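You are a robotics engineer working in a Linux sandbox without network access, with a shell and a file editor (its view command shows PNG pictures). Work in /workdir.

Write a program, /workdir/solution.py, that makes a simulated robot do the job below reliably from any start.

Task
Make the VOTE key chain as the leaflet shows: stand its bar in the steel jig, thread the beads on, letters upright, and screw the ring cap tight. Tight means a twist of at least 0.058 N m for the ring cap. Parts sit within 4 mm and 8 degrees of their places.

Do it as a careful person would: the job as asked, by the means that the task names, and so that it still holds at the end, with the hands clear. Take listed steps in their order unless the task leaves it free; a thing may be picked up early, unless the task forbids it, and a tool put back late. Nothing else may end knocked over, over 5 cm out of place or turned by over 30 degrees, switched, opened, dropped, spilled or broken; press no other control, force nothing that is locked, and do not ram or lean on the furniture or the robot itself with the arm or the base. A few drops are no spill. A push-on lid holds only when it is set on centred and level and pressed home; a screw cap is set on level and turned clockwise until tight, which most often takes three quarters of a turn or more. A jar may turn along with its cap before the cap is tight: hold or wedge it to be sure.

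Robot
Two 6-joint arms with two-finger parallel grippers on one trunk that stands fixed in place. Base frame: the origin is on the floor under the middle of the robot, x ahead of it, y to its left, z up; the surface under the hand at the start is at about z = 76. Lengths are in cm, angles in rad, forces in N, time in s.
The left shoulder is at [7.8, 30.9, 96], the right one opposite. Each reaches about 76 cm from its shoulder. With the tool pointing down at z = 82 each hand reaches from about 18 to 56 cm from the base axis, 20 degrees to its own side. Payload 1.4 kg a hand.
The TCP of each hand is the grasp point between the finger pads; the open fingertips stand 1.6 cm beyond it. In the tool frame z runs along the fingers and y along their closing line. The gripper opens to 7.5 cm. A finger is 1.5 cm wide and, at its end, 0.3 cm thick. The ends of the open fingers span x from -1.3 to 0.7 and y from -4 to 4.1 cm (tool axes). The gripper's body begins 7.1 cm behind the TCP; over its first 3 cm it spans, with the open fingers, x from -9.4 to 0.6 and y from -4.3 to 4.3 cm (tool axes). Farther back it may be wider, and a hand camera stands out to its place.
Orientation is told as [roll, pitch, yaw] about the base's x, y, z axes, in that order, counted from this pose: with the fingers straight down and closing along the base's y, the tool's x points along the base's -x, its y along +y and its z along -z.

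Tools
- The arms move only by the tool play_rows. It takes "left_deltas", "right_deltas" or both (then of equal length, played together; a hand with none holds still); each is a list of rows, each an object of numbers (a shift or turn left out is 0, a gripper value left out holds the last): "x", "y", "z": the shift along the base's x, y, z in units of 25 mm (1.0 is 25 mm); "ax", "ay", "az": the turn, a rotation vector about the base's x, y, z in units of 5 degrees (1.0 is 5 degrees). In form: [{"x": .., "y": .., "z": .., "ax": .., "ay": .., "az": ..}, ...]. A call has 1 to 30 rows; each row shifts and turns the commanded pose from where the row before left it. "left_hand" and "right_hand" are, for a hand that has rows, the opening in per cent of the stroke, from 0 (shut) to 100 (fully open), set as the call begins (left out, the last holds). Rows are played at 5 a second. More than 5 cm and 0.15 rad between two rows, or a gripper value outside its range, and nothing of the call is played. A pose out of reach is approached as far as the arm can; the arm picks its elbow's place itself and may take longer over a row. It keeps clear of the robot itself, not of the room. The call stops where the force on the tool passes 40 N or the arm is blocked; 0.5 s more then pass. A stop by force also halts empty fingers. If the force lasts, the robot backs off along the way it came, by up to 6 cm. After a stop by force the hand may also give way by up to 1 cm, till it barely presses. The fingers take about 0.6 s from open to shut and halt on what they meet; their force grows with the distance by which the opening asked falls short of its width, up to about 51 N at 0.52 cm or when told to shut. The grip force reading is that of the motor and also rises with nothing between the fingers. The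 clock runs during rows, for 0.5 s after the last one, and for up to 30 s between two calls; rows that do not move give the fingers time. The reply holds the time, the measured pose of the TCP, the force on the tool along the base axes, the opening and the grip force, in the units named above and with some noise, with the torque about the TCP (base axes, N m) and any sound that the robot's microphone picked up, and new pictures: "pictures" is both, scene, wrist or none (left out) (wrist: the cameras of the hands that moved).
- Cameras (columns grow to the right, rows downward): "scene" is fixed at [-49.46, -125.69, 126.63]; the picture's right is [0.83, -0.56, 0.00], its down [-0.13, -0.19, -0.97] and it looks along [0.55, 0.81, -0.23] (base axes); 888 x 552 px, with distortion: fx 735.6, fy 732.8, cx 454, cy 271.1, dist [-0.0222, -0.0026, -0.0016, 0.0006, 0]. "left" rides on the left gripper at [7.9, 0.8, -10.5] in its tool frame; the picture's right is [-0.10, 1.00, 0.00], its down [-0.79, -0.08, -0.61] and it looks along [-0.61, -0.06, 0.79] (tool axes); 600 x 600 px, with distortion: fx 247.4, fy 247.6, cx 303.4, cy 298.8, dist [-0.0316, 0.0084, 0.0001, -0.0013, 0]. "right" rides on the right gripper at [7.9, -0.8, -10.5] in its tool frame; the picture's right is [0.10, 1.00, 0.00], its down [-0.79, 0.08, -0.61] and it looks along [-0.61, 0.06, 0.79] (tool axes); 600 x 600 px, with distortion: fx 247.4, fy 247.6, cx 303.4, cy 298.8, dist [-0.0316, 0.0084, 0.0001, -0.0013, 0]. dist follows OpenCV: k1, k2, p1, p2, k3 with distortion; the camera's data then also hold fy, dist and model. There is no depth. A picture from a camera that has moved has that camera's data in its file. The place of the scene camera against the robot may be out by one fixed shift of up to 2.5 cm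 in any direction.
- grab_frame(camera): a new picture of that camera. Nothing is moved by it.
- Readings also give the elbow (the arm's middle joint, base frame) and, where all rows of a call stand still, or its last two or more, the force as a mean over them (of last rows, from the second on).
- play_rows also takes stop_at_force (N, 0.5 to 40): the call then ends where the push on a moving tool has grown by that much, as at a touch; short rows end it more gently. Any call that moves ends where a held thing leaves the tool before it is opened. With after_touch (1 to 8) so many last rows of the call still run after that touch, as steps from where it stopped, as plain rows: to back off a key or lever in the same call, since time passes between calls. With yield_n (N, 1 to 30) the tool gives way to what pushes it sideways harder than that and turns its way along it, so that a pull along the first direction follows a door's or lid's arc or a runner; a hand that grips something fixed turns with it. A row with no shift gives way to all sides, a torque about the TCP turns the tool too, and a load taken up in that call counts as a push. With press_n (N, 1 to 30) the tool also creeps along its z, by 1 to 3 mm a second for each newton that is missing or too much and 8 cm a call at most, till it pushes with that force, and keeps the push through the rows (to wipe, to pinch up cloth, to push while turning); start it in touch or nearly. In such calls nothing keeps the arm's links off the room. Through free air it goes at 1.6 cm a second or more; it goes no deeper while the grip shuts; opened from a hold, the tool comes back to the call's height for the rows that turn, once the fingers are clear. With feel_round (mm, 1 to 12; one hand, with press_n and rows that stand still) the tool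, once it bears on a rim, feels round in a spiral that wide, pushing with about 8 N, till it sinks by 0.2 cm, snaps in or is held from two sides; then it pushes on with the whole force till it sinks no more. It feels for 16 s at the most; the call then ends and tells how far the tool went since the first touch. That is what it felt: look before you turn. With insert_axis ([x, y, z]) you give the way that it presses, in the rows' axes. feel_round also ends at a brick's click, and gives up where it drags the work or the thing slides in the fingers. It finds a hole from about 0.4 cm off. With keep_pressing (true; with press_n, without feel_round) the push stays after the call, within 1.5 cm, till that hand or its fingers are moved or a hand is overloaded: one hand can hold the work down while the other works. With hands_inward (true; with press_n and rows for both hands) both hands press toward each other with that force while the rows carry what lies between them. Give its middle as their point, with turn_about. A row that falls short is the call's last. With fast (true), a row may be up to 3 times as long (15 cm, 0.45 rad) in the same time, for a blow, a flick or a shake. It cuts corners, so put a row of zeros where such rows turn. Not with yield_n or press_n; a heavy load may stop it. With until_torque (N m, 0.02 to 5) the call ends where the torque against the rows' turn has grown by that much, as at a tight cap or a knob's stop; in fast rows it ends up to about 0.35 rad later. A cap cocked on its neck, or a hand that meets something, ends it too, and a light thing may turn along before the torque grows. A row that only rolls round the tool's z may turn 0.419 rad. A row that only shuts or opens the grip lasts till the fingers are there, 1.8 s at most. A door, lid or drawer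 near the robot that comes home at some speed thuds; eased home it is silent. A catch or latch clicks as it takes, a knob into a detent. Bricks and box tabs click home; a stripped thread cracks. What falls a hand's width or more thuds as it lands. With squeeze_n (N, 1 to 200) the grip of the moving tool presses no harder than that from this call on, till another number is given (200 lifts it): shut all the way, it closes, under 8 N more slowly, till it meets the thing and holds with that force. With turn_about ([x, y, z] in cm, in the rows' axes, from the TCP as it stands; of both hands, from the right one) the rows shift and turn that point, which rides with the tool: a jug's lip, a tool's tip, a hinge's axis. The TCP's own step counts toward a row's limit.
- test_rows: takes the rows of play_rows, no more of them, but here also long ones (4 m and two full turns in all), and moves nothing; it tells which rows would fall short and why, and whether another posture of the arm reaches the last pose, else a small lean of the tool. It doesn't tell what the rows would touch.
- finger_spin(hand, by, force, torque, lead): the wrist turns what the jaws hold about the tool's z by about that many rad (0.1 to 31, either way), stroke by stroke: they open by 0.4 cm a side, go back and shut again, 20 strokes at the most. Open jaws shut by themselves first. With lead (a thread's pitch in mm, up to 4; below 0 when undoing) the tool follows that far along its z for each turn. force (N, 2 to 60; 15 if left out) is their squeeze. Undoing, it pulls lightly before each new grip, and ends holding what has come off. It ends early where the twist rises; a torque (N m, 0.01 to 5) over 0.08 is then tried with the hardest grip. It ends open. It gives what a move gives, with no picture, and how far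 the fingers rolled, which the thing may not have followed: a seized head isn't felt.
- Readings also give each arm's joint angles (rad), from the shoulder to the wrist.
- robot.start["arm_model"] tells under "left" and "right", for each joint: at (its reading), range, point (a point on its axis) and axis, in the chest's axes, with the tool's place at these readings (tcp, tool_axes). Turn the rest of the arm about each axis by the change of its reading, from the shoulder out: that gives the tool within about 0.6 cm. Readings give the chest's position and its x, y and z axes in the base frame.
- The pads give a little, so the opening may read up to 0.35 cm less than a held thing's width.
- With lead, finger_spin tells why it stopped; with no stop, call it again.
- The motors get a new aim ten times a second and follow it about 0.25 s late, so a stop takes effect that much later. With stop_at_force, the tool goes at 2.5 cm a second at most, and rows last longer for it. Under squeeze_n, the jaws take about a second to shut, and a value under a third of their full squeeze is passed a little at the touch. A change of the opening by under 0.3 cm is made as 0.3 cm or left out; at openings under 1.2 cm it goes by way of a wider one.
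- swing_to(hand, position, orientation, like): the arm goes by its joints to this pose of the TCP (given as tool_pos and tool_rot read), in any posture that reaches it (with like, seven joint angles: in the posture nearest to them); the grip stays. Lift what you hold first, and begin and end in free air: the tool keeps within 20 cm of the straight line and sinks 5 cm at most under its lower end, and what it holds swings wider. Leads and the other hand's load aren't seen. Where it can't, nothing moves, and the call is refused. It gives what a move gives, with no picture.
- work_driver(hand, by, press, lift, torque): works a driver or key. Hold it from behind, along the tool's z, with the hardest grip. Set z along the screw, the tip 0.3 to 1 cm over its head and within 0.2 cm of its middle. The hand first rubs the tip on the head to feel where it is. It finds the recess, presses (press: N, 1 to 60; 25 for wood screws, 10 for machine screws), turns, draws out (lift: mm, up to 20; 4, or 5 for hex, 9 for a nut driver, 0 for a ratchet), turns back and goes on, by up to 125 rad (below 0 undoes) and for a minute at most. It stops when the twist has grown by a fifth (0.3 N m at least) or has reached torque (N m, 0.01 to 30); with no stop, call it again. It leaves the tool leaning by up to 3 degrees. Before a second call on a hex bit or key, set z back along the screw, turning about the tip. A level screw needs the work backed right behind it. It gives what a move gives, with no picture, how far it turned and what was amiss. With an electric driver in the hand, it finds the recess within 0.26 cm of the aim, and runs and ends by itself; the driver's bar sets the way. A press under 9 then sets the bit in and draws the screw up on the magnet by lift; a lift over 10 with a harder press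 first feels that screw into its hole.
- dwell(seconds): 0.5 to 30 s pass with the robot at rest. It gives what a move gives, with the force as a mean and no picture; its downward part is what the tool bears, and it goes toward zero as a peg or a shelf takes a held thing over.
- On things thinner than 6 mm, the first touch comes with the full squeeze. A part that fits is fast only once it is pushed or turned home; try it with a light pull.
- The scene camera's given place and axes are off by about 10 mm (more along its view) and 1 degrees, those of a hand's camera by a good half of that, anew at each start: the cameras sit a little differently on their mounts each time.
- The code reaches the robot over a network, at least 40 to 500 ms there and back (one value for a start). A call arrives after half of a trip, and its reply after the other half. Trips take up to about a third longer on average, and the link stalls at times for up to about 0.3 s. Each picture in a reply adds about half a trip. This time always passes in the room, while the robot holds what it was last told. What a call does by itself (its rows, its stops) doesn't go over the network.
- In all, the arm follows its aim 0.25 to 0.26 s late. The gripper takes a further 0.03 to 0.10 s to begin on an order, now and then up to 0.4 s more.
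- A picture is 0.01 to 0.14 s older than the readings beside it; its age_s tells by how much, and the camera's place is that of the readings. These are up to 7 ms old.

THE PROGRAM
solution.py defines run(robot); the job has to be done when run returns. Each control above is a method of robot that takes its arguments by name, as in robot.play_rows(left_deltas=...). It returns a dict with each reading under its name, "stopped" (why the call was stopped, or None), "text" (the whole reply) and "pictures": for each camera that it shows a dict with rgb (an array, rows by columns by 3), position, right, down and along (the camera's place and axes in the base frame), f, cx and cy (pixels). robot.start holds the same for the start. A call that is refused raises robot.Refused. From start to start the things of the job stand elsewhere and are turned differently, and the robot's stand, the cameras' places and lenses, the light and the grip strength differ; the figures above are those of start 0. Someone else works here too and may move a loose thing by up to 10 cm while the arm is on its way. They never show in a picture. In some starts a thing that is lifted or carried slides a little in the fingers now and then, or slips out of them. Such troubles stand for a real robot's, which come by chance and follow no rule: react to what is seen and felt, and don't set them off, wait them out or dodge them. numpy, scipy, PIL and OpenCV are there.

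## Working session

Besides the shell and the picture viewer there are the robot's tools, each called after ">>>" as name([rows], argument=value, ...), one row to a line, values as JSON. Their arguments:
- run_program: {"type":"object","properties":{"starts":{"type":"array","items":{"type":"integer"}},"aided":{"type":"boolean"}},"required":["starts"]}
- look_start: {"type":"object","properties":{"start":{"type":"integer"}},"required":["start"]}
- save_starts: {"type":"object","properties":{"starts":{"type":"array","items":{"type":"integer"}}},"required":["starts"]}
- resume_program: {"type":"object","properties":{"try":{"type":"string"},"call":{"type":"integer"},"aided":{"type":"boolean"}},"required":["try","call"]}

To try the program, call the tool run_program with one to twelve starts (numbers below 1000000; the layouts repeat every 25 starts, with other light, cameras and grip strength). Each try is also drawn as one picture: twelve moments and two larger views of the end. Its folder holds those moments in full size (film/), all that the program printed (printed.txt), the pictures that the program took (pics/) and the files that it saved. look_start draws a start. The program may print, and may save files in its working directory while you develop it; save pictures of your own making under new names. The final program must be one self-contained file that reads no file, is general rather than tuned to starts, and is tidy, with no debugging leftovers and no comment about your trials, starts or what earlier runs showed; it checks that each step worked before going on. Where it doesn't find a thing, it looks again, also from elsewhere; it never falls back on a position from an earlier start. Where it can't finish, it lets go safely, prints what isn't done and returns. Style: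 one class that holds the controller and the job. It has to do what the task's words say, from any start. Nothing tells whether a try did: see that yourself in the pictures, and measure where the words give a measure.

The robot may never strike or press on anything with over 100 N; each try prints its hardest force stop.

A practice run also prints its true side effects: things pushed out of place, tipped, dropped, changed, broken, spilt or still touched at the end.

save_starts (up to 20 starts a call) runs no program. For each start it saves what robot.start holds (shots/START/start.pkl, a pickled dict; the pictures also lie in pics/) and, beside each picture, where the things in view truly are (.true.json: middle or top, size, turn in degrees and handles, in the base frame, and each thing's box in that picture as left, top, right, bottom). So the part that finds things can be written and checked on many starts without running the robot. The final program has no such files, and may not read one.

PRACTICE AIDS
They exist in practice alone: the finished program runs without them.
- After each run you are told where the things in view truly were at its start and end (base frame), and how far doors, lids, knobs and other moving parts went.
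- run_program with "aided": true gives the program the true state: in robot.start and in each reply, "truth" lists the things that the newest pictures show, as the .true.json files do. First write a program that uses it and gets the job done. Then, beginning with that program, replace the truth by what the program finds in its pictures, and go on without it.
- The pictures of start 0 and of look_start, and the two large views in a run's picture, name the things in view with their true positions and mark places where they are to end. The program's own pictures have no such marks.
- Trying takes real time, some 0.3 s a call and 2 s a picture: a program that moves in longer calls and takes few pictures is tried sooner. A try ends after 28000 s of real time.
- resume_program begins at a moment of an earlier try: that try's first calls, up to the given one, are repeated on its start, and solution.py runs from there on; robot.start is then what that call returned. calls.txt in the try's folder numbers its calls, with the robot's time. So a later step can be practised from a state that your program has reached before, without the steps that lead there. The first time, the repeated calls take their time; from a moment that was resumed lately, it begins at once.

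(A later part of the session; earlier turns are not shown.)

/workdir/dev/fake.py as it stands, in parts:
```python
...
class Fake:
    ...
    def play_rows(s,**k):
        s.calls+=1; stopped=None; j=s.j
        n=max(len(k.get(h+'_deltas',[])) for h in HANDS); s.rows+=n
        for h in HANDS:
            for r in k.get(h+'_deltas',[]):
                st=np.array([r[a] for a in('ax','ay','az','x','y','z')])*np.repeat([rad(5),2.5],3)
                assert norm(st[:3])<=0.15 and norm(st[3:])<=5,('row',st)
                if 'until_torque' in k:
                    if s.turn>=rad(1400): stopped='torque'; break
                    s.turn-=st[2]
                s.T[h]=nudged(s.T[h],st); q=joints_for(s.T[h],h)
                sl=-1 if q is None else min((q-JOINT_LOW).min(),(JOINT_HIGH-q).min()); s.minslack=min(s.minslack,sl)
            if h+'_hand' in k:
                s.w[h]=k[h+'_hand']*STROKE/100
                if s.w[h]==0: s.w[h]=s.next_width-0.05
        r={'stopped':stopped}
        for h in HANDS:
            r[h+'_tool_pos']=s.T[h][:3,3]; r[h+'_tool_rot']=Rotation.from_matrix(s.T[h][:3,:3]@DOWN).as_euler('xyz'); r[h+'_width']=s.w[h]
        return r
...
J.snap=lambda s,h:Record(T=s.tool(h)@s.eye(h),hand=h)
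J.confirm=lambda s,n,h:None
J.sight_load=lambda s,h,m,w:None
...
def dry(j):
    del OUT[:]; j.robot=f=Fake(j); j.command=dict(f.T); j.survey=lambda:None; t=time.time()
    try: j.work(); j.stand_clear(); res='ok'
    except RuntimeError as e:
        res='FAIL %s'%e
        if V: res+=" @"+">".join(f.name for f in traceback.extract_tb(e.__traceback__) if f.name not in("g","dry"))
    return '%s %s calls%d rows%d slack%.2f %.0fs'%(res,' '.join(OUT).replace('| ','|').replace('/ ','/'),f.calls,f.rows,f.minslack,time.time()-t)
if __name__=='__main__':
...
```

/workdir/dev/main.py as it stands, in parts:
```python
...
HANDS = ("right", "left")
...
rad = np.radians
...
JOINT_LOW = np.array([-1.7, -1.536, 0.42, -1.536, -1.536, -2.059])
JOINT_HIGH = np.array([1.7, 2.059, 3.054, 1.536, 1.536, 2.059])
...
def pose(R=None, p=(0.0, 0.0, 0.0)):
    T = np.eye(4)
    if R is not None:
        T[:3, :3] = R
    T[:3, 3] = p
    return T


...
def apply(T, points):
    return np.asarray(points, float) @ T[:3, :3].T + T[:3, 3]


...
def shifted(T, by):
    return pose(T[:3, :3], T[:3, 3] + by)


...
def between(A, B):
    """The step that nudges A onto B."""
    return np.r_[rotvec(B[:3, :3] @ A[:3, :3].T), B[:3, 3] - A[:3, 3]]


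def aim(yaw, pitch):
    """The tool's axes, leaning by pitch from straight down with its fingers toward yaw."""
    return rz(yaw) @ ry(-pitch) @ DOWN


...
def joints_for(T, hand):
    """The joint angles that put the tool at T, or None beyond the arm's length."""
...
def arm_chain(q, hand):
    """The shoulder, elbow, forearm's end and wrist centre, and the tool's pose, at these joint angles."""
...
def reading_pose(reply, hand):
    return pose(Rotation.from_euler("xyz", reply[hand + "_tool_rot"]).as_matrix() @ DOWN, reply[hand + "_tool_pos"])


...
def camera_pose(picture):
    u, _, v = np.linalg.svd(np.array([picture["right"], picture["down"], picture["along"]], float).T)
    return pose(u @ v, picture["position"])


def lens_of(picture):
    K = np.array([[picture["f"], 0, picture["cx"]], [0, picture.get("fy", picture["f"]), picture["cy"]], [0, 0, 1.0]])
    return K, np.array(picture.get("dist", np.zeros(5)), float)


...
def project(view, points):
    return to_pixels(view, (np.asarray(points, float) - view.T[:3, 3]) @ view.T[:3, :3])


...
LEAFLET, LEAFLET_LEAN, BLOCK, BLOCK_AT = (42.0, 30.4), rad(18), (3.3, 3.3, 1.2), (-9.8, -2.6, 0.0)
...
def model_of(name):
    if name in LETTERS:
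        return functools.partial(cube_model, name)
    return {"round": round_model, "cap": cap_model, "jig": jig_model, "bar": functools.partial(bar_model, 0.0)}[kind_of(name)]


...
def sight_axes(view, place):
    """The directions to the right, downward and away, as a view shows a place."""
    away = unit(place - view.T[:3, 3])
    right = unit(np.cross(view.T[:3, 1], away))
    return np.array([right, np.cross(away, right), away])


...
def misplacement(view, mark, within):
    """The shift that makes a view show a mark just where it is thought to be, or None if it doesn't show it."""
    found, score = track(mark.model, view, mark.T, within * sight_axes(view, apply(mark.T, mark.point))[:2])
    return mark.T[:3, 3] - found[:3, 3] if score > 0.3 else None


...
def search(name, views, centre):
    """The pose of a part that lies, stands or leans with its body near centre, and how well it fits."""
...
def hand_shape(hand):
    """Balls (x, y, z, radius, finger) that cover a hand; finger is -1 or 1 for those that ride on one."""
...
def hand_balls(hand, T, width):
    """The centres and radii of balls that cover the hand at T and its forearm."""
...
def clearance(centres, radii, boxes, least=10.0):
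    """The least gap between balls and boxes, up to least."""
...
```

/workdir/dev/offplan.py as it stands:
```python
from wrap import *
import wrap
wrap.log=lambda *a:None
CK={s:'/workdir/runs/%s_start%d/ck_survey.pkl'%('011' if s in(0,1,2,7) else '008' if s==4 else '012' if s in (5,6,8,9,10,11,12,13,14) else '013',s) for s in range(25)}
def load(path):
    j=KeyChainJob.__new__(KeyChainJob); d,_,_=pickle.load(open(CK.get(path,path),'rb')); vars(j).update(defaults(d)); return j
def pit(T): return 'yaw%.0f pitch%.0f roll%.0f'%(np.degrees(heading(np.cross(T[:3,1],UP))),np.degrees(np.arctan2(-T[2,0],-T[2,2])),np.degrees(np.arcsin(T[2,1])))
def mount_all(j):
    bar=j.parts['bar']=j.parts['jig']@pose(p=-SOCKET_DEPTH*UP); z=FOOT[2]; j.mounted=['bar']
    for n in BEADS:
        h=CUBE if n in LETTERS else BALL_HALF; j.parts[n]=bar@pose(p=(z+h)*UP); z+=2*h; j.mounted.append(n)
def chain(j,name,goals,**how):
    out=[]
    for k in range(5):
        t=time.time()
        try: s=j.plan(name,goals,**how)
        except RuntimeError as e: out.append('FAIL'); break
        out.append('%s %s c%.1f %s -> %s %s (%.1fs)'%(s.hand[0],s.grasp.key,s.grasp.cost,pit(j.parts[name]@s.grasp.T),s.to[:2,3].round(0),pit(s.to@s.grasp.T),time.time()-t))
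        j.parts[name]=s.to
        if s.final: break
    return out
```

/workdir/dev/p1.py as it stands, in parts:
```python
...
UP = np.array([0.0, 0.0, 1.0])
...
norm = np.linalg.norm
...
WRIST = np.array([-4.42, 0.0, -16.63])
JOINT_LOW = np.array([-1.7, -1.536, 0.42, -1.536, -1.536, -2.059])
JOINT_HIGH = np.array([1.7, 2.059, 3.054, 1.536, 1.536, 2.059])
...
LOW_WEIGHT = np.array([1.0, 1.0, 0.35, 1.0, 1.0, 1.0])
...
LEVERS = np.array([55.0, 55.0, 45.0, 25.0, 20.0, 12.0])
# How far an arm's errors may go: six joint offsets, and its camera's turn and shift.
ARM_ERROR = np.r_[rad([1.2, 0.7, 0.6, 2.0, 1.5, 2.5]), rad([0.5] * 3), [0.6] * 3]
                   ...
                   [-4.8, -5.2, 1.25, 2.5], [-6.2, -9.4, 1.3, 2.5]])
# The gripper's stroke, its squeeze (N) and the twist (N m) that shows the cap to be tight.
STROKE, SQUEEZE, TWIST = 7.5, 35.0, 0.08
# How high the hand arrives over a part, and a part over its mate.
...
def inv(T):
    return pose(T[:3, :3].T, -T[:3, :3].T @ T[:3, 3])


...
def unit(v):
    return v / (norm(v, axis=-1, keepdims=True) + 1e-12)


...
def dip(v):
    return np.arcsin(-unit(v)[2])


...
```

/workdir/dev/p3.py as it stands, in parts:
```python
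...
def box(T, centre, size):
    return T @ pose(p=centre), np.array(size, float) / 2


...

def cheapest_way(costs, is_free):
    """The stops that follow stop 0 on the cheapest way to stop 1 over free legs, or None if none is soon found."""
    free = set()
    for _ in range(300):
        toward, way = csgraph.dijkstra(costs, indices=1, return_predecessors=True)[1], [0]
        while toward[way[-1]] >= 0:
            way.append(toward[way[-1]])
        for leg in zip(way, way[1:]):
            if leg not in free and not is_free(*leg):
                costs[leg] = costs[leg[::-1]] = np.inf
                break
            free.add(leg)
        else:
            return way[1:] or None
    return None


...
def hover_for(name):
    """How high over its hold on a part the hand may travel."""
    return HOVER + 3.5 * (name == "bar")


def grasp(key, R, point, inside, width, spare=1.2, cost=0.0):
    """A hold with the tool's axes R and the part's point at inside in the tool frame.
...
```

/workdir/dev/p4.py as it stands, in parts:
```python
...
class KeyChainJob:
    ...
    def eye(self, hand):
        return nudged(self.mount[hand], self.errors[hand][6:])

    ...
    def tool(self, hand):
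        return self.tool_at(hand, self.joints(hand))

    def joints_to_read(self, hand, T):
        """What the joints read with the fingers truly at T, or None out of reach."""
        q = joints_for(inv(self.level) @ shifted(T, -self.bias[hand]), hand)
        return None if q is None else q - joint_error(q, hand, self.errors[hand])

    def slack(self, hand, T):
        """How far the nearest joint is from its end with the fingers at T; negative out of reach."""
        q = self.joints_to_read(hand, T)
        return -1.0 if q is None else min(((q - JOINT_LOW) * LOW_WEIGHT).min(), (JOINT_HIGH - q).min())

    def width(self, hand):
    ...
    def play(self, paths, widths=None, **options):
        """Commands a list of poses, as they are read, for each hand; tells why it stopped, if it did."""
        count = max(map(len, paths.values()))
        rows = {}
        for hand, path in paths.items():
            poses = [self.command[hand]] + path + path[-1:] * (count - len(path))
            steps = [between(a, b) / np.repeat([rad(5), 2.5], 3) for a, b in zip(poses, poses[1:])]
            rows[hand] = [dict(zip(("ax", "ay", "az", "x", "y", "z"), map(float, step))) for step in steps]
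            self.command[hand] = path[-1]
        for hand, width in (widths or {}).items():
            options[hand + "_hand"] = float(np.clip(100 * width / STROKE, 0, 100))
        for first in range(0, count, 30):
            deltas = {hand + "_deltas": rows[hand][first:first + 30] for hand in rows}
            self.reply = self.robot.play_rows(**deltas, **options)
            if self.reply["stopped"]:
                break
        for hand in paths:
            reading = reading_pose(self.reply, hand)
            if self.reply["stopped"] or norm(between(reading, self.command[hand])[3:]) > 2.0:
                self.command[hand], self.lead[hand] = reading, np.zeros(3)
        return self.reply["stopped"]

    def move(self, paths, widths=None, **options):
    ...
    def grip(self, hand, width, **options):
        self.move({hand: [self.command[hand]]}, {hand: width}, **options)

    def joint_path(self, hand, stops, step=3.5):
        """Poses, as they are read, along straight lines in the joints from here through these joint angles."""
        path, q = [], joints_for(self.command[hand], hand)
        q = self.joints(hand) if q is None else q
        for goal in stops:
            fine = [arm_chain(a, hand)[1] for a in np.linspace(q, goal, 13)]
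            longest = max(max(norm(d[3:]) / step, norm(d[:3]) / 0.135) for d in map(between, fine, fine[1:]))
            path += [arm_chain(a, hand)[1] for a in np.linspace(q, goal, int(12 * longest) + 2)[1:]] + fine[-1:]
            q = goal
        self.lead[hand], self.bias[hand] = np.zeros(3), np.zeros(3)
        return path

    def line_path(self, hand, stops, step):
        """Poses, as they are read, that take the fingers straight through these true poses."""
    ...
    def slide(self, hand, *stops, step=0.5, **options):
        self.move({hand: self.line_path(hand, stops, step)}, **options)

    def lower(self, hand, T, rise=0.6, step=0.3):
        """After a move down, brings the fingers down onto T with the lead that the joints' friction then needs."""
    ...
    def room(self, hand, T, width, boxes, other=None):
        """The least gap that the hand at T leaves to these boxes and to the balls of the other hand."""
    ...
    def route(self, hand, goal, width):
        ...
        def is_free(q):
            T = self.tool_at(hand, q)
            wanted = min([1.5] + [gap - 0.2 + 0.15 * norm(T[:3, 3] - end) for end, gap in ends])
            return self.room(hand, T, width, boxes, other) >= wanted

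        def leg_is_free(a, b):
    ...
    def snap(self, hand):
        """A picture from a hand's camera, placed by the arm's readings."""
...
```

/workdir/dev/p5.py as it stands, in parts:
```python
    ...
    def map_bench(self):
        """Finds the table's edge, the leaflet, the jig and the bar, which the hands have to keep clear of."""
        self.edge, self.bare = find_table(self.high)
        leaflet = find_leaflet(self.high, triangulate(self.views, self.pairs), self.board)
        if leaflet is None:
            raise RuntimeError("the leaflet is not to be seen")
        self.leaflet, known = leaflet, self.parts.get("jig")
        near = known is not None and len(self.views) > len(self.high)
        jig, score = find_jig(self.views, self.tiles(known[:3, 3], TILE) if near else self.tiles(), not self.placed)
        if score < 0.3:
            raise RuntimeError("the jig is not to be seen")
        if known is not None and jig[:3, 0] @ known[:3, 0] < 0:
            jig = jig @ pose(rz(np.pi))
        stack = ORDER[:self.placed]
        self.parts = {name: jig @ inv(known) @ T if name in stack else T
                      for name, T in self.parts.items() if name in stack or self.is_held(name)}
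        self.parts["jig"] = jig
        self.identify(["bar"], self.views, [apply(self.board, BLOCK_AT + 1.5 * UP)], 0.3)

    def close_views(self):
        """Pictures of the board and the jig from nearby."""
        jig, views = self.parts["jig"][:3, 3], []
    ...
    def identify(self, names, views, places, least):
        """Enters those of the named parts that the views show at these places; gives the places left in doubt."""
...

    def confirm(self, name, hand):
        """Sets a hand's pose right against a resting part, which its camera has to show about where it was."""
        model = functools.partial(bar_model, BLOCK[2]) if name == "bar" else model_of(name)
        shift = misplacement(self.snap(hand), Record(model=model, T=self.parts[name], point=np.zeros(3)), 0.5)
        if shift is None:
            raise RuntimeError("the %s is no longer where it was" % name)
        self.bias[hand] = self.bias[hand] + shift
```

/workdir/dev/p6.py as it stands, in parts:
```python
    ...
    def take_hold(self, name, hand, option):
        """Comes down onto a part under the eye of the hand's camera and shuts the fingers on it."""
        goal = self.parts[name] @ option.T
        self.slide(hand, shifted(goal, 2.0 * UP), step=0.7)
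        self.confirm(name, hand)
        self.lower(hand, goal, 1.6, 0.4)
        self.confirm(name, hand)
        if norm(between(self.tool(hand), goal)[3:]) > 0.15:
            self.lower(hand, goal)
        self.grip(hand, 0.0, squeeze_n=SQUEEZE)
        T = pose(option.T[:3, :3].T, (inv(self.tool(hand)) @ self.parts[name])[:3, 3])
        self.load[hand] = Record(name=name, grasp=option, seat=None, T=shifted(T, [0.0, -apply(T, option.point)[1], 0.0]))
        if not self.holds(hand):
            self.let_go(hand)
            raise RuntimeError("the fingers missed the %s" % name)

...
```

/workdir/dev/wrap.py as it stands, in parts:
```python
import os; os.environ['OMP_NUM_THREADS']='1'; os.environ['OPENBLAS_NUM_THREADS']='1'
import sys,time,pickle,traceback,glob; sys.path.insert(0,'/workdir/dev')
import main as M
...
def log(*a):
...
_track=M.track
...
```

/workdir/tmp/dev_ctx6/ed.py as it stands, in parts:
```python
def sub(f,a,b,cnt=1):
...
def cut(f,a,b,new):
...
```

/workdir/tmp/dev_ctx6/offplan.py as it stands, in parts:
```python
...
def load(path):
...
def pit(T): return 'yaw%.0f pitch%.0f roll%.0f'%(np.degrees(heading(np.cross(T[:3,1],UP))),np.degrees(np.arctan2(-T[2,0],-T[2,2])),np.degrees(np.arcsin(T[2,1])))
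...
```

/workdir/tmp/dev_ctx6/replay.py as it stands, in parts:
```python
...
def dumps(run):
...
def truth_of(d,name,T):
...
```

View /workdir/tmp/a.jpg

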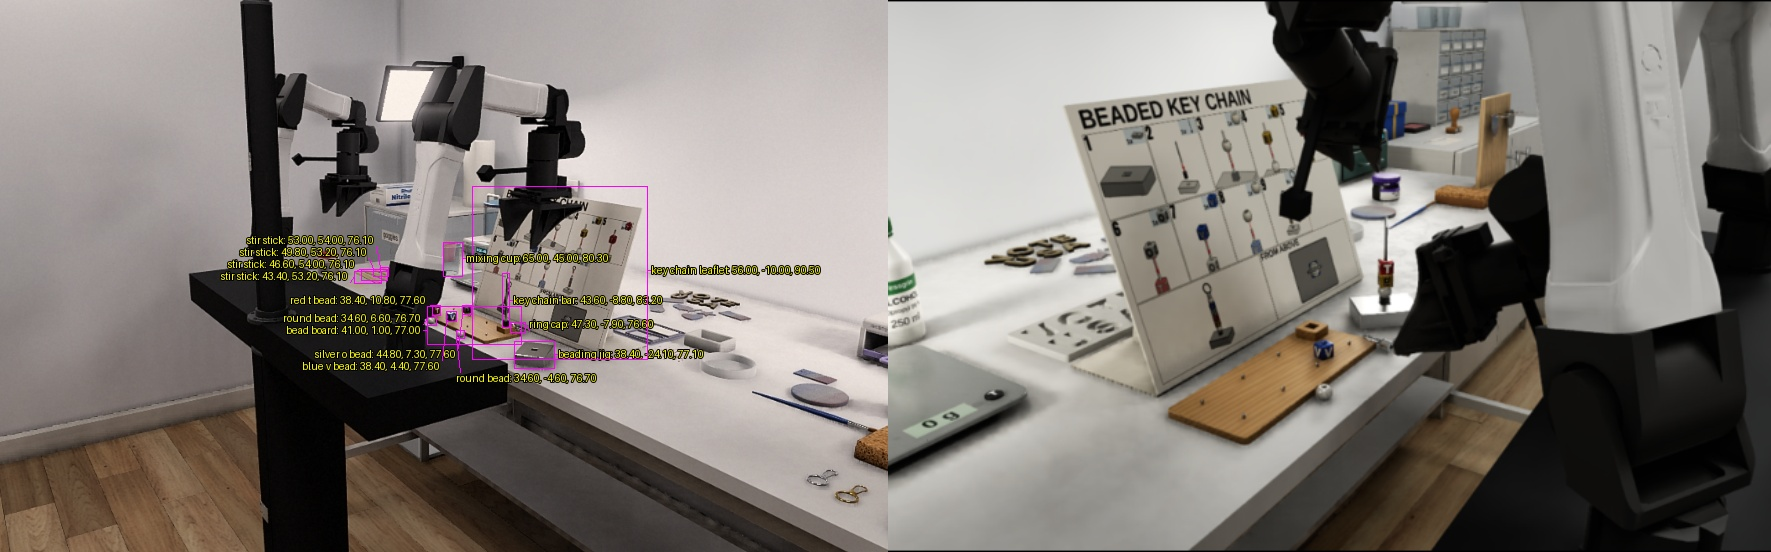

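```bash
cd /workdir; cat > /tmp/t4.py <<'EOF'
from offplan import *
from scipy.optimize import least_squares
d=pickle.load(open('/workdir/shots/0/start.pkl','rb')); p=d['pictures']['scene']; v=Record(T=camera_pose(p),lens=lens_of(p))
px=np.array([[507,366],[507,402],[368,402],[368,440],[190,274],[190,301]])
def f(a):
    x0,x1,y,z0,z1=a
    return np.r_[(project(v,[[x1,-y,z1],[x1,-y,z0],[x0,-y,z1],[x0,-y,z0],[x0,y,z1],[x0,y,z0]])-px).ravel()]
r=least_squares(f,[-10,15,45,80,86]); print(r.x,r.fun)
EOF
./py /tmp/t4.py
cat > solution.py <<'EOF'
import sys; sys.path.insert(0,'/workdir/dev')
from wrap import *
@guarded
def run(robot):
    out=[]; rng=np.random.default_rng(0)
    for hand in HANDS:
        T0=reading_pose(robot.start,hand); n=0
        while n<70:
            T=pose(aim(rng.uniform(-1.2,1.2),rng.uniform(0.0,1.7)),[rng.uniform(42,46),rng.uniform(-30,30),rng.uniform(77,88)])
            q=joints_for(T,hand)
            if q is None or (q<JOINT_LOW+0.05).any() or (q>JOINT_HIGH-0.05).any(): continue
            n+=1
            fine=[arm_chain(a,hand)[1] for a in np.linspace(joints_for(T0,hand),q,5)]
            path=fine+[shifted(T,[-k*0.8,0,0]) for k in range(1,26)]
            rows=[dict(zip(("ax","ay","az","x","y","z"),map(float,between(a,b)/np.repeat([rad(5),2.5],3)))) for a,b in zip(path,path[1:])]
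            r=robot.test_rows(**{hand+'_deltas':rows}); out.append((hand,path,r['text']))
            if n<4: log(r['text'])
    pickle.dump(out,open('probe.pkl','wb'))
EOF
```

```text
[-7.93 15.87 43.64 80.95 86.77] [ 0.33  0.19 -0.33 -0.13 -1.25 -0.14  0.01  1.62  0.01  0.02  2.14 -2.63]
```

>>> run_program(starts=[5], aided=true)

```text
start 5: the program ran to its end; ended at 8 s after 140 calls; force stops 0; side effects: none; picture: runs/025_start5/film.png
truly, at the start (base frame, cm): beading jig middle [44.6, -14.7, 77.1], turned 44.0 degrees; key chain bar middle [48.6, -3.8, 83.2], turned -90.0 degrees; round bead middle [39.8, 7.1, 76.7], turned -3.0 degrees; gold e bead middle [51.9, 19.7, 76.8], turned 32.0 degrees; red t bead middle [41.3, 20.0, 76.8], turned -120.0 degrees; silver o bead middle [38.9, 1.9, 76.8], turned -83.0 degrees; blue v bead middle [44.2, 0.4, 77.6], turned 160.0 degrees; round bead middle [45.3, -5.9, 77.5], turned 163.0 degrees; ring cap middle [41.2, -6.7, 76.7], turned 79.0 degrees; bead board middle [46.0, 6.0, 77.0], turned -90.0 degrees; key chain leaflet middle [61.0, -5.0, 90.5], turned -90.0 degrees; kitchen scale tare button middle [65.9, 26.5, 77.9], slid to -0.0 (shut 0.0, open 0.2)
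truly, at the end (base frame, cm): beading jig middle [44.6, -14.7, 77.1], turned 44.0 degrees; key chain bar middle [48.6, -3.8, 83.2], turned -90.0 degrees; round bead middle [39.8, 7.1, 76.7], turned -3.0 degrees; gold e bead middle [51.9, 19.7, 76.8], turned 32.0 degrees; red t bead middle [41.3, 20.0, 76.8], turned -120.0 degrees; silver o bead middle [38.9, 1.9, 76.8], turned -83.0 degrees; blue v bead middle [44.2, 0.4, 77.6], turned 160.0 degrees; round bead middle [45.3, -5.9, 77.5], turned 163.0 degrees; ring cap middle [41.2, -6.7, 76.7], turned 79.0 degrees; bead board middle [46.0, 6.0, 77.0], turned -90.0 degrees; key chain leaflet middle [61.0, -5.0, 90.5], turned -90.0 degrees; kitchen scale tare button middle [65.9, 26.5, 77.9], slid to -0.0 (shut 0.0, open 0.2)
truly, parts that move: kitchen scale tare button slides from 0 (shut) to 2 (open) mm: -0 at the start, -0 to -0 on the way, -0 at the end
calls 0 t 0 cpu 1
```

```bash
cd /workdir; cat runs/025_start5/log.txt | cut -c1-700
```

```text
   0    0.0 c  0.6  right hand would fall short: row 27, 28, 29 (row 27: the arm would meet the robot's body; short by 0.7 cm and 0.0 rad; no clear posture reaches the last pose from here; it does with the tool turned by [0.105, 0.227, 0.087] rad about the base axes)
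   0    0.0 c  0.6  every row is in reach
   0    0.0 c  0.6  every row is in reach
   0    0.0 c  0.8  left hand would fall short: row 21, 22, 23, 24, 25, 26, 27, 28, 29 (row 21: the arm would meet the robot's body; short by 0.6 cm and 0.0 rad; no clear posture reaches the last pose from here; it does with the tool turned by [-0.314, 0.419, 0.0] rad about the base axes)
   0    0.0 c  0.8  left hand would fall short: row 2, 3, 4, 5, 6, 7, 8, 9, 10, 11, 12, 13, 14, 15, 16, 17, 18, 19, 20, 21, 22, 23, 24, 25, 26, 27, 28, 29 (row 2: the arm would meet the other arm; short by 6.6 cm and 0.175 rad; another posture of the arm reaches the last pose)
   0    0.0 c  0.8  left hand would fall short: row 9, 10, 11, 12, 13, 14, 15, 16, 17, 18, 19, 20, 21, 22, 23, 24, 25, 26, 27, 28, 29 (row 9: the arm would meet the other arm; short by 0.4 cm and 0.0 rad; another posture of the arm reaches the last pose)
```

```bash
cd /workdir; cat > /tmp/t4.py <<'EOF'
from offplan import *
import re
out=pickle.load(open('/workdir/runs/025_start5/probe.pkl','rb'))
plate=[box(np.eye(4),(4.0,0,84),(24,88,6))]
res=[];free=[]
for hand,path,text in out:
    m=re.search(r'\(row (\d+): ([^;]*); short by ([\d.]+) cm',text)
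    def gaps(T):
        c,r=hand_balls(hand,T,7.5); n=len(hand_shape(hand))
        cam=clearance(c[n-1:n],r[n-1:n],plate,30); rest=clearance(c[:n-1],r[:n-1],plate,30); arm=clearance(c[n:],r[n:],plate,30) if len(c)>n else 99
        return cam,rest,arm
    if m is None: free.append(min(min(gaps(T)) for T in path[4:])); continue
    k=int(m[1]); 
    if 'body' in m[2]:
        T=shifted(path[k],[float(m[3]),0,0]); print(hand[0],k,pit(T),T[:3,3],'gaps cam,hand,arm',np.array(gaps(T)),'cam',apply(T,(8.3,0.8*SIDE[hand],-11)))
    elif 'other' not in m[2]: print('   ',k,m[2],joints_for(path[k],hand))
print(np.sort(free))
EOF
./py /tmp/t4.py
```

```text
r 27 yaw19 pitch26 roll0 [ 24.46 -29.01  85.95] gaps cam,hand,arm [ 2.73  4.34 11.86] cam [ 13.07 -33.74  92.13]
    7 joint 6 at its end (1 is at the shoulder) [ 0.88  0.99  1.56  1.28 -1.44  2.26]
r 23 yaw10 pitch31 roll0 [29.68 -9.73 81.31] gaps cam,hand,arm [-1.21  2.14  9.18] cam [ 17.19 -12.7   86.38]
r 26 yaw-48 pitch44 roll0 [ 28.49 -16.16  77.57] gaps cam,hand,arm [0.67 2.78 4.12] cam [18.8  -6.57 79.75]
r 27 yaw24 pitch19 roll0 [28.17 -8.09 78.16] gaps cam,hand,arm [-0.43  2.9   8.92] cam [ 17.97 -13.43  85.77]
    19 joint 3 at its end (1 is at the shoulder) [-0.04  0.01  3.09 -1.11  0.55 -0.24]
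r 21 yaw7 pitch58 roll0 [ 32.39 -21.27  81.47] gaps cam,hand,arm [0.56 2.77 3.72] cam [ 18.87 -23.79  80.3 ]
    20 joint 3 at its end (1 is at the shoulder) [ 0.05 -0.4   3.1  -0.66  0.17 -0.09]
r 27 yaw41 pitch31 roll0 [ 27.19 -16.48  80.99] gaps cam,hand,arm [-0.34  2.51  8.09] cam [ 18.06 -25.51  86.05]
r 20 yaw-11 pitch53 roll0 [30.55 -5.58 77.  ] gaps cam,hand,arm [1.64 1.69 0.72] cam [16.88 -3.66 77.06]
    16 joint 6 at its end (1 is at the shoulder) [ 0.88  0.48  2.06  1.12 -1.18  2.13]
r 22 yaw9 pitch47 roll0 [ 32.2  -24.84  84.66] gaps cam,hand,arm [0.37 3.2  9.32] cam [ 18.77 -27.74  86.04]
    17 joint 4 at its end (1 is at the shoulder) [ 0.07  0.54  3.   -1.63  0.82 -0.25]
r 26 yaw-26 pitch70 roll0 [29.   -9.5  79.63] gaps cam,hand,arm [ 3.   -1.12 -2.24] cam [16.77 -4.48 75.65]
    24 joint 3 at its end (1 is at the shoulder) [ 0.49  0.47  3.1  -1.4   0.23 -0.16]
    17 joint 3 at its end (1 is at the shoulder) [ 0.34  0.05  3.08 -1.11 -0.23  0.11]
r 20 yaw3 pitch45 roll0 [ 30.95 -16.25  84.65] gaps cam,hand,arm [-1.05  2.13  9.22] cam [ 17.35 -17.71  86.54]
r 26 yaw47 pitch47 roll0 [ 27.4  -14.5   78.72] gaps cam,hand,arm [0.38 2.53 3.24] cam [ 18.62 -25.07  80.06]
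r 20 yaw-19 pitch56 roll0 [32.01 -8.68 84.01] gaps cam,hand,arm [0.35 2.67 6.45] cam [18.75 -4.93 83.24]
l 21 yaw36 pitch60 roll0 [30.3  13.03 82.33] gaps cam,hand,arm [0.38 2.45 3.94] cam [18.76  5.63 80.68]
    25 joint 3 at its end (1 is at the shoulder) [-0.19  0.23  3.08 -0.88 -0.62  0.59]
    10 joint 4 at its end (1 is at the shoulder) [-0.32  0.62  2.95 -1.62  0.26 -0.1 ]
    28 joint 3 at its end (1 is at the shoulder) [-0.48  0.1   3.09 -1.18 -0.65  0.28]
    25 joint 3 at its end (1 is at the shoulder) [ 0.4  -0.49  3.09 -0.16 -1.04  0.79]
l 29 yaw-65 pitch65 roll0 [23.48  4.59 85.75] gaps cam,hand,arm [ 0.09 -0.29  5.2 ] cam [18.49 17.14 82.91]
    17 joint 3, 4 at its end (1 is at the shoulder) [ 0.42  0.56  3.08 -1.59 -0.9   0.38]
l 27 yaw-52 pitch60 roll0 [24.98 -6.89 78.91] gaps cam,hand,arm [ 1.55 -0.23 -0.51] cam [17.13  4.33 77.22]
l 21 yaw-28 pitch58 roll0 [30.72 14.17 83.52] gaps cam,hand,arm [0.59 2.79 5.26] cam [18.99 21.34 82.3 ]
    18 joint 6 at its end (1 is at the shoulder) [-0.86  0.48  1.8   1.15  0.56 -2.08]
l 28 yaw-69 pitch62 roll0 [24.4   7.72 79.76] gaps cam,hand,arm [2.94 0.38 1.18] cam [20.21 20.7  77.7 ]
l 22 yaw29 pitch69 roll0 [31.03 20.55 83.35] gaps cam,hand,arm [1.03 2.5  2.22] cam [19.09 14.77 79.52]
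l 20 yaw9 pitch35 roll0 [31.73  5.96 77.31] gaps cam,hand,arm [0.29 3.38 7.14] cam [18.69  4.64 81.66]
l 25 yaw-35 pitch78 roll0 [28.86 -6.74 85.96] gaps cam,hand,arm [0.92 2.07 1.86] cam [19.18  1.14 80.06]
l 22 yaw-31 pitch69 roll0 [30.08 -3.59 84.22] gaps cam,hand,arm [0.73 2.5  2.86] cam [19.08  3.85 80.47]
l 23 yaw-20 pitch55 roll0 [29.81  7.6  77.85] gaps cam,hand,arm [1.49 1.6  0.33] cam [17.12 12.99 77.27]
l 26 yaw24 pitch36 roll0 [25.18 27.85 82.75] gaps cam,hand,arm [-2.66  0.6   7.49] cam [12.78 23.3  86.74]
l 23 yaw-22 pitch64 roll0 [31.24 11.09 81.04] gaps cam,hand,arm [1.51 2.6  1.42] cam [18.96 16.83 78.44]
    22 joint 4 at its end (1 is at the shoulder) [-0.84  0.64  2.7  -1.6  -0.33  0.06]
l 19 yaw31 pitch55 roll0 [31.08 20.51 81.6 ] gaps cam,hand,arm [0.47 2.75 4.8 ] cam [18.87 14.1  81.14]
l 18 yaw2 pitch48 roll0 [32.47 19.52 81.77] gaps cam,hand,arm [0.32 2.97 6.67] cam [18.72 19.96 82.86]
[-2.54 -2.52 -2.15 -1.99 -1.77 -1.49 -1.47 -1.38 -1.18 -0.97 -0.7  -0.7  -0.32 -0.31  0.21  0.26  0.53  0.54  0.74  0.78  1.03  1.32  1.43  1.46  1.69  1.8   1.85  2.14  2.25  2.32  2.53  2.69  3.23
  3.59  4.41  4.95  6.06  6.35]
```

```bash
cd /workdir; cat > /tmp/e2.py <<'EOF'
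from ed import *
sub('p1.py',"JOINT_LOW = np.array([-1.7, -1.536, 0.42,","JOINT_LOW = np.array([-1.7, -1.536, 0.52,")
sub('p1.py',"# How far an arm's errors","""# Boxes (middle, size) that cover the robot's own body: the plate and the arms' pedestals on it.
BODY = [((4.0, 0.0, 82.1), (25.0, 90.0, 5.2)), ((6.0, 30.0, 90.0), (11.5, 11.5, 14.0)), ((6.0, -30.0, 90.0), (11.5, 11.5, 14.0))]
# How far an arm's errors""")
sub('p3.py',"def cheapest_way(",'''def body_gap(q, hand):
    """The gap that a hand and its wrist leave to the robot's body at these joint angles, up to 3."""
    T = arm_chain(q, hand)[1]
    if min(apply(T, [WRIST, (8.3, 0.0, -11.0), (0.0, 0.0, 0.0)])[:, 0]) > 26.0:
        return 3.0
    return clearance(*hand_balls(hand, T, STROKE), [box(np.eye(4), *solid) for solid in BODY], 3.0)


def cheapest_way(''')
sub('p4.py','''        """How far the nearest joint is from its end with the fingers at T; negative out of reach."""
        q = self.joints_to_read(hand, T)
        return -1.0 if q is None else min(((q - JOINT_LOW) * LOW_WEIGHT).min(), (JOINT_HIGH - q).min())
''','''        """How far the arm is from a joint's end or the robot's body with the fingers at T; negative out of reach."""
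        q = self.joints_to_read(hand, T)
        least = -1.0 if q is None else min(((q - JOINT_LOW) * LOW_WEIGHT).min(), (JOINT_HIGH - q).min())
        return least if least < -0.1 or (gap := body_gap(q, hand)) >= 3.0 else min(least, 0.05 * gap)
''')
sub('p4.py','''            if self.reply["stopped"]:
                break
        for hand in paths:
            reading = reading_pose(self.reply, hand)
            if self.reply["stopped"] or norm(between(reading, self.command[hand])[3:]) > 2.0:
                self.command[hand], self.lead[hand] = reading, np.zeros(3)
        return self.reply["stopped"]
''','''            if why := self.reply["stopped"] or "out of reach" * ("out of reach" in self.reply["text"]):
                break
        for hand in paths:
            reading = reading_pose(self.reply, hand)
            if why or norm(between(reading, self.command[hand])[3:]) > 2.5:
                self.command[hand], self.lead[hand] = reading, np.zeros(3)
        return why
''')
sub('p4.py','''        self.lead[hand], self.bias[hand] = np.zeros(3), np.zeros(3)
        return path
''','''        self.lead[hand], self.bias[hand] = np.zeros(3), np.zeros(3)
        # A nearly straight arm takes longer to come to rest.
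        return path + path[-1:] * (4 if q[2] < 1.0 else 0)
''')
sub('p4.py',"            return self.room(hand, T, width, boxes, other) >= wanted\n","            return self.room(hand, T, width, boxes, other) >= wanted and body_gap(q, hand) > 0.1\n")
sub('p5.py','''        self.identify(["bar"], self.views, [apply(self.board, BLOCK_AT + 1.5 * UP)], 0.3)
''','''        self.identify(["bar"], self.views, [apply(self.board, BLOCK_AT + 1.5 * UP)], 0.3)
        if "bar" in self.parts and norm(self.parts["bar"][:3, 3] - apply(self.board, BLOCK_AT)) < 0.6:
            self.parts["bar"] = pose(self.board[:3, :3], self.parts["bar"][:3, 3])
''')
cut('p5.py','    def confirm(',None,'''    def confirm(self, name, hand, within=0.5):
        """Sets a hand's pose right against a resting part; False where its camera doesn't show that part there."""
        model = functools.partial(bar_model, BLOCK[2]) if name == "bar" else model_of(name)
        shift = misplacement(self.snap(hand), Record(model=model, T=self.parts[name], point=np.zeros(3)), within)
        if shift is not None:
            self.bias[hand] = self.bias[hand] + shift
        return shift is not None
''')
cut('p6.py','''        self.slide(hand, shifted(goal, 2.0 * UP), step=0.7)''','''        T = pose(option.T[:3, :3].T''','''        seen = self.confirm(name, hand, 0.7)
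        if seen:
            self.slide(hand, shifted(goal, 2.0 * UP), step=0.7)
        if not seen or not self.confirm(name, hand):
            raise RuntimeError("the %s is no longer where it was" % name)
        for rise in (1.6, 0.6, 0.6):
            self.lower(hand, goal, rise, 0.4)
            self.confirm(name, hand, 0.25)
            off = between(self.tool(hand), goal)[3:]
            if norm(off) < 0.17 and abs(off @ goal[:3, 1]) < 0.08:
                break
        self.grip(hand, 0.0, squeeze_n=TOUCH)
        self.grip(hand, 0.0, squeeze_n=SQUEEZE)
''')
sub('p6.py','''        self.confirm(name, hand)
        self.slide(hand, shifted(self.parts[name] @ option.T, (hover_for(name) - 0.5) * UP))
''','')
sub('p1.py','''# The gripper's stroke, its squeeze (N) and the twist (N m) that shows the cap to be tight.
STROKE, SQUEEZE, TWIST = 7.5, 35.0, 0.08''','''# The gripper's stroke, its first touch and its squeeze (N), and the twist (N m) that shows the cap to be tight.
STROKE, TOUCH, SQUEEZE, TWIST = 7.5, 5.0, 35.0, 0.08''')
sub('fake.py',"r={'stopped':stopped}","r={'stopped':stopped,'text':''}")
sub('fake.py',"J.confirm=lambda s,n,h:None","J.confirm=lambda s,n,h,w=0:True")
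sub('fake.py',"s.minslack=min(s.minslack,sl)","s.minslack=min(s.minslack,sl); s.gap=min(s.gap,body_gap(q,h) if q is not None else 9)")
sub('fake.py',"slack%.2f %.0fs'","slack%.2f body%.1f %.0fs'")
sub('fake.py',"f.minslack,time","f.minslack,f.gap,time")
EOF
./py /tmp/e2.py; bash dev/build.sh; cat > /tmp/t4.py <<'EOF'
from offplan import *
import re
out=pickle.load(open('/workdir/runs/025_start5/probe.pkl','rb'))
res=[];free=[]
for hand,path,text in out:
    m=re.search(r'\(row (\d+): ([^;]*); short by ([\d.]+) cm',text)
    g=lambda T:body_gap(joints_for(T,hand),hand) if joints_for(T,hand) is not None else 9
    if m is None: free.append(min(g(T) for T in path[4:])); continue
    if 'body' in m[2]: res.append(g(shifted(path[int(m[1])],[float(m[3]),0,0])))
print(np.sort(res)); print(np.sort(free))
EOF
./py /tmp/t4.py
cat > /tmp/t5.py <<'EOF'
from replay import *
for run in sys.argv[1:]:
    n=0; last=None
    for d in dumps(run):
        h=d.view.hand; l=d.load[h]
        if l is None or 'round' not in l.name: continue
        t=truth_of(d,l.name,d.tools[h]@l.T); held=d.tools[h]@pose(l.grasp.T[:3,:3].T,l.T[:3,3])
        right,down,_=sight_axes(d.view,held[:3,3])
        if abs(apply(inv(d.tools[h]),d.view.T[:3,3])[1])>3: continue
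        n+=1
        if n>14: break
        axis=unit(np.cross(d.tools[h][:3,1],held[:3,2]))
        T,s=_track(round_model,d.view,held,np.array([0.25*right,0.8*down]),0.5*axis) if 0 else W._track(round_model,d.view,held,np.array([0.25*right,0.8*down]),0.5*axis)
        T0,s0=W._track(round_model,d.view,held,np.array([0.25*right,0.8*down]))
        print(run,d.call,h[0],'dip%.0f'%np.degrees(dip(held[:3,3]-d.view.T[:3,3])),'true tilt',t and t['tilt'],'s0 %.2f s %.2f roll %.0f'%(s0,s,np.degrees(between(held,T)[:3]@axis)),'err',None if t is None else np.round((T[:3,3]-apply(d.G,t['centre']))*10,1))
EOF
./py /tmp/t5.py 020_start1 020_start5 020_start20 019_start5 019_start2 019_start13
```

```text
[-1.48 -1.14 -1.08 -1.   -0.73 -0.58 -0.58 -0.41 -0.38 -0.33 -0.28 -0.21 -0.18 -0.15 -0.14 -0.11 -0.1  -0.09 -0.09 -0.03  0.04  0.07  0.18  0.19  0.24  0.28]
[-1.87 -1.1  -1.09 -0.47 -0.24 -0.04  0.04  0.43  0.49  0.49  0.76  0.81  0.88  0.92  0.93  1.12  1.49  1.55  1.6   1.75  1.91  1.91  1.92  2.12  2.19  2.3   2.45  2.46  2.98  3.    3.    3.    3.
  3.    3.    3.    3.    3.  ]
020_start1 99 r dip2 true tilt 20 s0 0.46 s 0.58 roll -13 err [ 0.3 -0.4  2.7]
020_start1 103 r dip1 true tilt 20 s0 0.42 s 0.42 roll 0 err [-0.6  0.6  0.6]
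020_start1 106 r dip1 true tilt 20 s0 0.37 s 0.37 roll 0 err [1.8 1.6 0.6]
020_start1 110 r dip1 true tilt 20 s0 0.35 s 0.38 roll -3 err [1.1 1.9 0.9]
020_start1 114 r dip1 true tilt 20 s0 0.37 s 0.37 roll 0 err [1.6 2.3 1.5]
020_start1 117 r dip1 true tilt 20 s0 0.39 s 0.39 roll 0 err [ 0.2 -0.2  1.1]
020_start1 121 r dip1 true tilt 20 s0 0.33 s 0.37 roll -3 err [ 1.5 -0.9 -0.2]
020_start5 108 r dip11 true tilt 1 s0 0.45 s 0.45 roll 0 err [-2.1 -0.3 -3.4]
020_start5 112 r dip14 true tilt 1 s0 0.29 s 0.29 roll 0 err [-0.8  0.3 -0.2]
020_start5 115 r dip12 true tilt 0 s0 0.41 s 0.41 roll 0 err [-0.3  0.2 -0.2]
020_start5 118 r dip12 true tilt 1 s0 0.50 s 0.50 roll 0 err [ 2.6 -1.3  0.3]
020_start5 314 r dip27 true tilt 1 s0 0.54 s 0.54 roll 0 err [ 0.5 -0.7  2.2]
020_start5 318 r dip26 true tilt 0 s0 0.49 s 0.49 roll 0 err [-0.6 -0.7  1.1]
020_start5 321 r dip26 true tilt 0 s0 0.56 s 0.56 roll 0 err [-0.   2.8 -0.2]
020_start5 324 r dip26 true tilt 0 s0 0.57 s 0.57 roll 0 err [-1.   2.6 -0.1]
020_start20 102 r dip11 true tilt 0 s0 0.57 s 0.57 roll 0 err [-0.5  0.3 -0.1]
020_start20 106 r dip11 true tilt 1 s0 0.43 s 0.43 roll 0 err [-2.6 -0.2 -0.2]
020_start20 109 r dip11 true tilt 1 s0 0.43 s 0.43 roll 0 err [-1.2  0.5 -0.7]
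020_start20 112 r dip11 true tilt 1 s0 0.35 s 0.38 roll 3 err [-2.6  1.2 -1.4]
019_start5 103 r dip11 true tilt 0 s0 0.43 s 0.48 roll -2 err [-0.8 -0.8  1.6]
019_start5 107 r dip10 true tilt 1 s0 0.49 s 0.49 roll 0 err [-0.7  2.1  0.9]
019_start5 110 r dip10 true tilt 2 s0 0.41 s 0.41 roll 0 err [ 1.   1.3 -0.9]
019_start2 103 r dip10 true tilt 0 s0 0.59 s 0.62 roll 2 err [ 0.9 -0.5  1.5]
019_start2 107 r dip10 true tilt 3 s0 0.59 s 0.59 roll 0 err [3.  0.2 1. ]
019_start2 110 r dip12 true tilt 3 s0 0.62 s 0.62 roll 0 err [ 4.7  1.6 -0.4]
019_start2 113 r dip12 true tilt 3 s0 0.58 s 0.58 roll 0 err [2.1 0.7 1.8]
019_start2 116 r dip12 true tilt 3 s0 0.51 s 0.51 roll 0 err [4.3 2.1 1.9]
019_start2 120 r dip12 true tilt 5 s0 0.61 s 0.61 roll 0 err [3.9 0.9 1.1]
019_start2 124 r dip11 true tilt 5 s0 0.61 s 0.61 roll 0 err [3.5 1.9 1.8]
019_start2 127 r dip13 true tilt 5 s0 0.57 s 0.57 roll 0 err [-3.3 -1.1  2.8]
019_start2 130 r dip12 true tilt 6 s0 0.59 s 0.59 roll 0 err [-0.4 -0.2  1.6]
019_start2 133 r dip12 true tilt 6 s0 0.58 s 0.58 roll 0 err [2.8 0.3 1.1]
019_start2 238 r dip11 true tilt 7 s0 0.58 s 0.58 roll 0 err [ 2.  -0.7  0.6]
019_start2 241 r dip14 true tilt 6 s0 0.43 s 0.46 roll 3 err [ 1.9 -0.   0.9]
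019_start2 244 r dip20 true tilt 9 s0 0.60 s 0.60 roll 0 err [1.7 0.2 2.2]
019_start2 247 r dip22 true tilt 11 s0 0.49 s 0.49 roll 0 err [ 6.   2.5 -0.7]
019_start13 188 l dip34 true tilt 0 s0 0.42 s 0.42 roll 0 err [ 0.1 -1.5  1.2]
019_start13 192 l dip43 true tilt 9 s0 0.44 s 0.44 roll 0 err [ 1.9 -1.8  1. ]
019_start13 212 r dip13 true tilt 0 s0 0.46 s 0.46 roll 0 err [ 0.4 -2.3  1. ]
019_start13 216 r dip17 true tilt 5 s0 0.59 s 0.59 roll 0 err [ 4.7 -1.4 -0. ]
019_start13 219 r dip18 true tilt 6 s0 0.61 s 0.61 roll 0 err [ 4.8 -0.7 -1.3]
019_start13 222 r dip17 true tilt 5 s0 0.53 s 0.53 roll 0 err [ 4.1 -1.7 -1.7]
019_start13 226 r dip17 true tilt 5 s0 0.56 s 0.56 roll 0 err [ 3.9  0.  -1.8]
019_start13 229 r dip18 true tilt 5 s0 0.48 s 0.48 roll 0 err [ 4.   0.3 -0.3]
019_start13 232 r dip18 true tilt 5 s0 0.56 s 0.56 roll 0 err [ 3.3 -1.2 -0.3]
019_start13 235 r dip17 true tilt 4 s0 0.55 s 0.55 roll 0 err [ 4.8 -2.2 -0.3]
019_start13 239 r dip17 true tilt 5 s0 0.52 s 0.52 roll 0 err [ 4.4 -0.  -1.1]
019_start13 242 r dip18 true tilt 5 s0 0.49 s 0.49 roll 0 err [ 4.1 -0.7 -1.3]
019_start13 344 r dip18 true tilt 5 s0 0.44 s 0.47 roll -3 err [ 4.1  2.6 -1.4]
019_start13 347 r dip19 true tilt 6 s0 0.55 s 0.55 roll 0 err [ 4.8  0.6 -1.1]
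```

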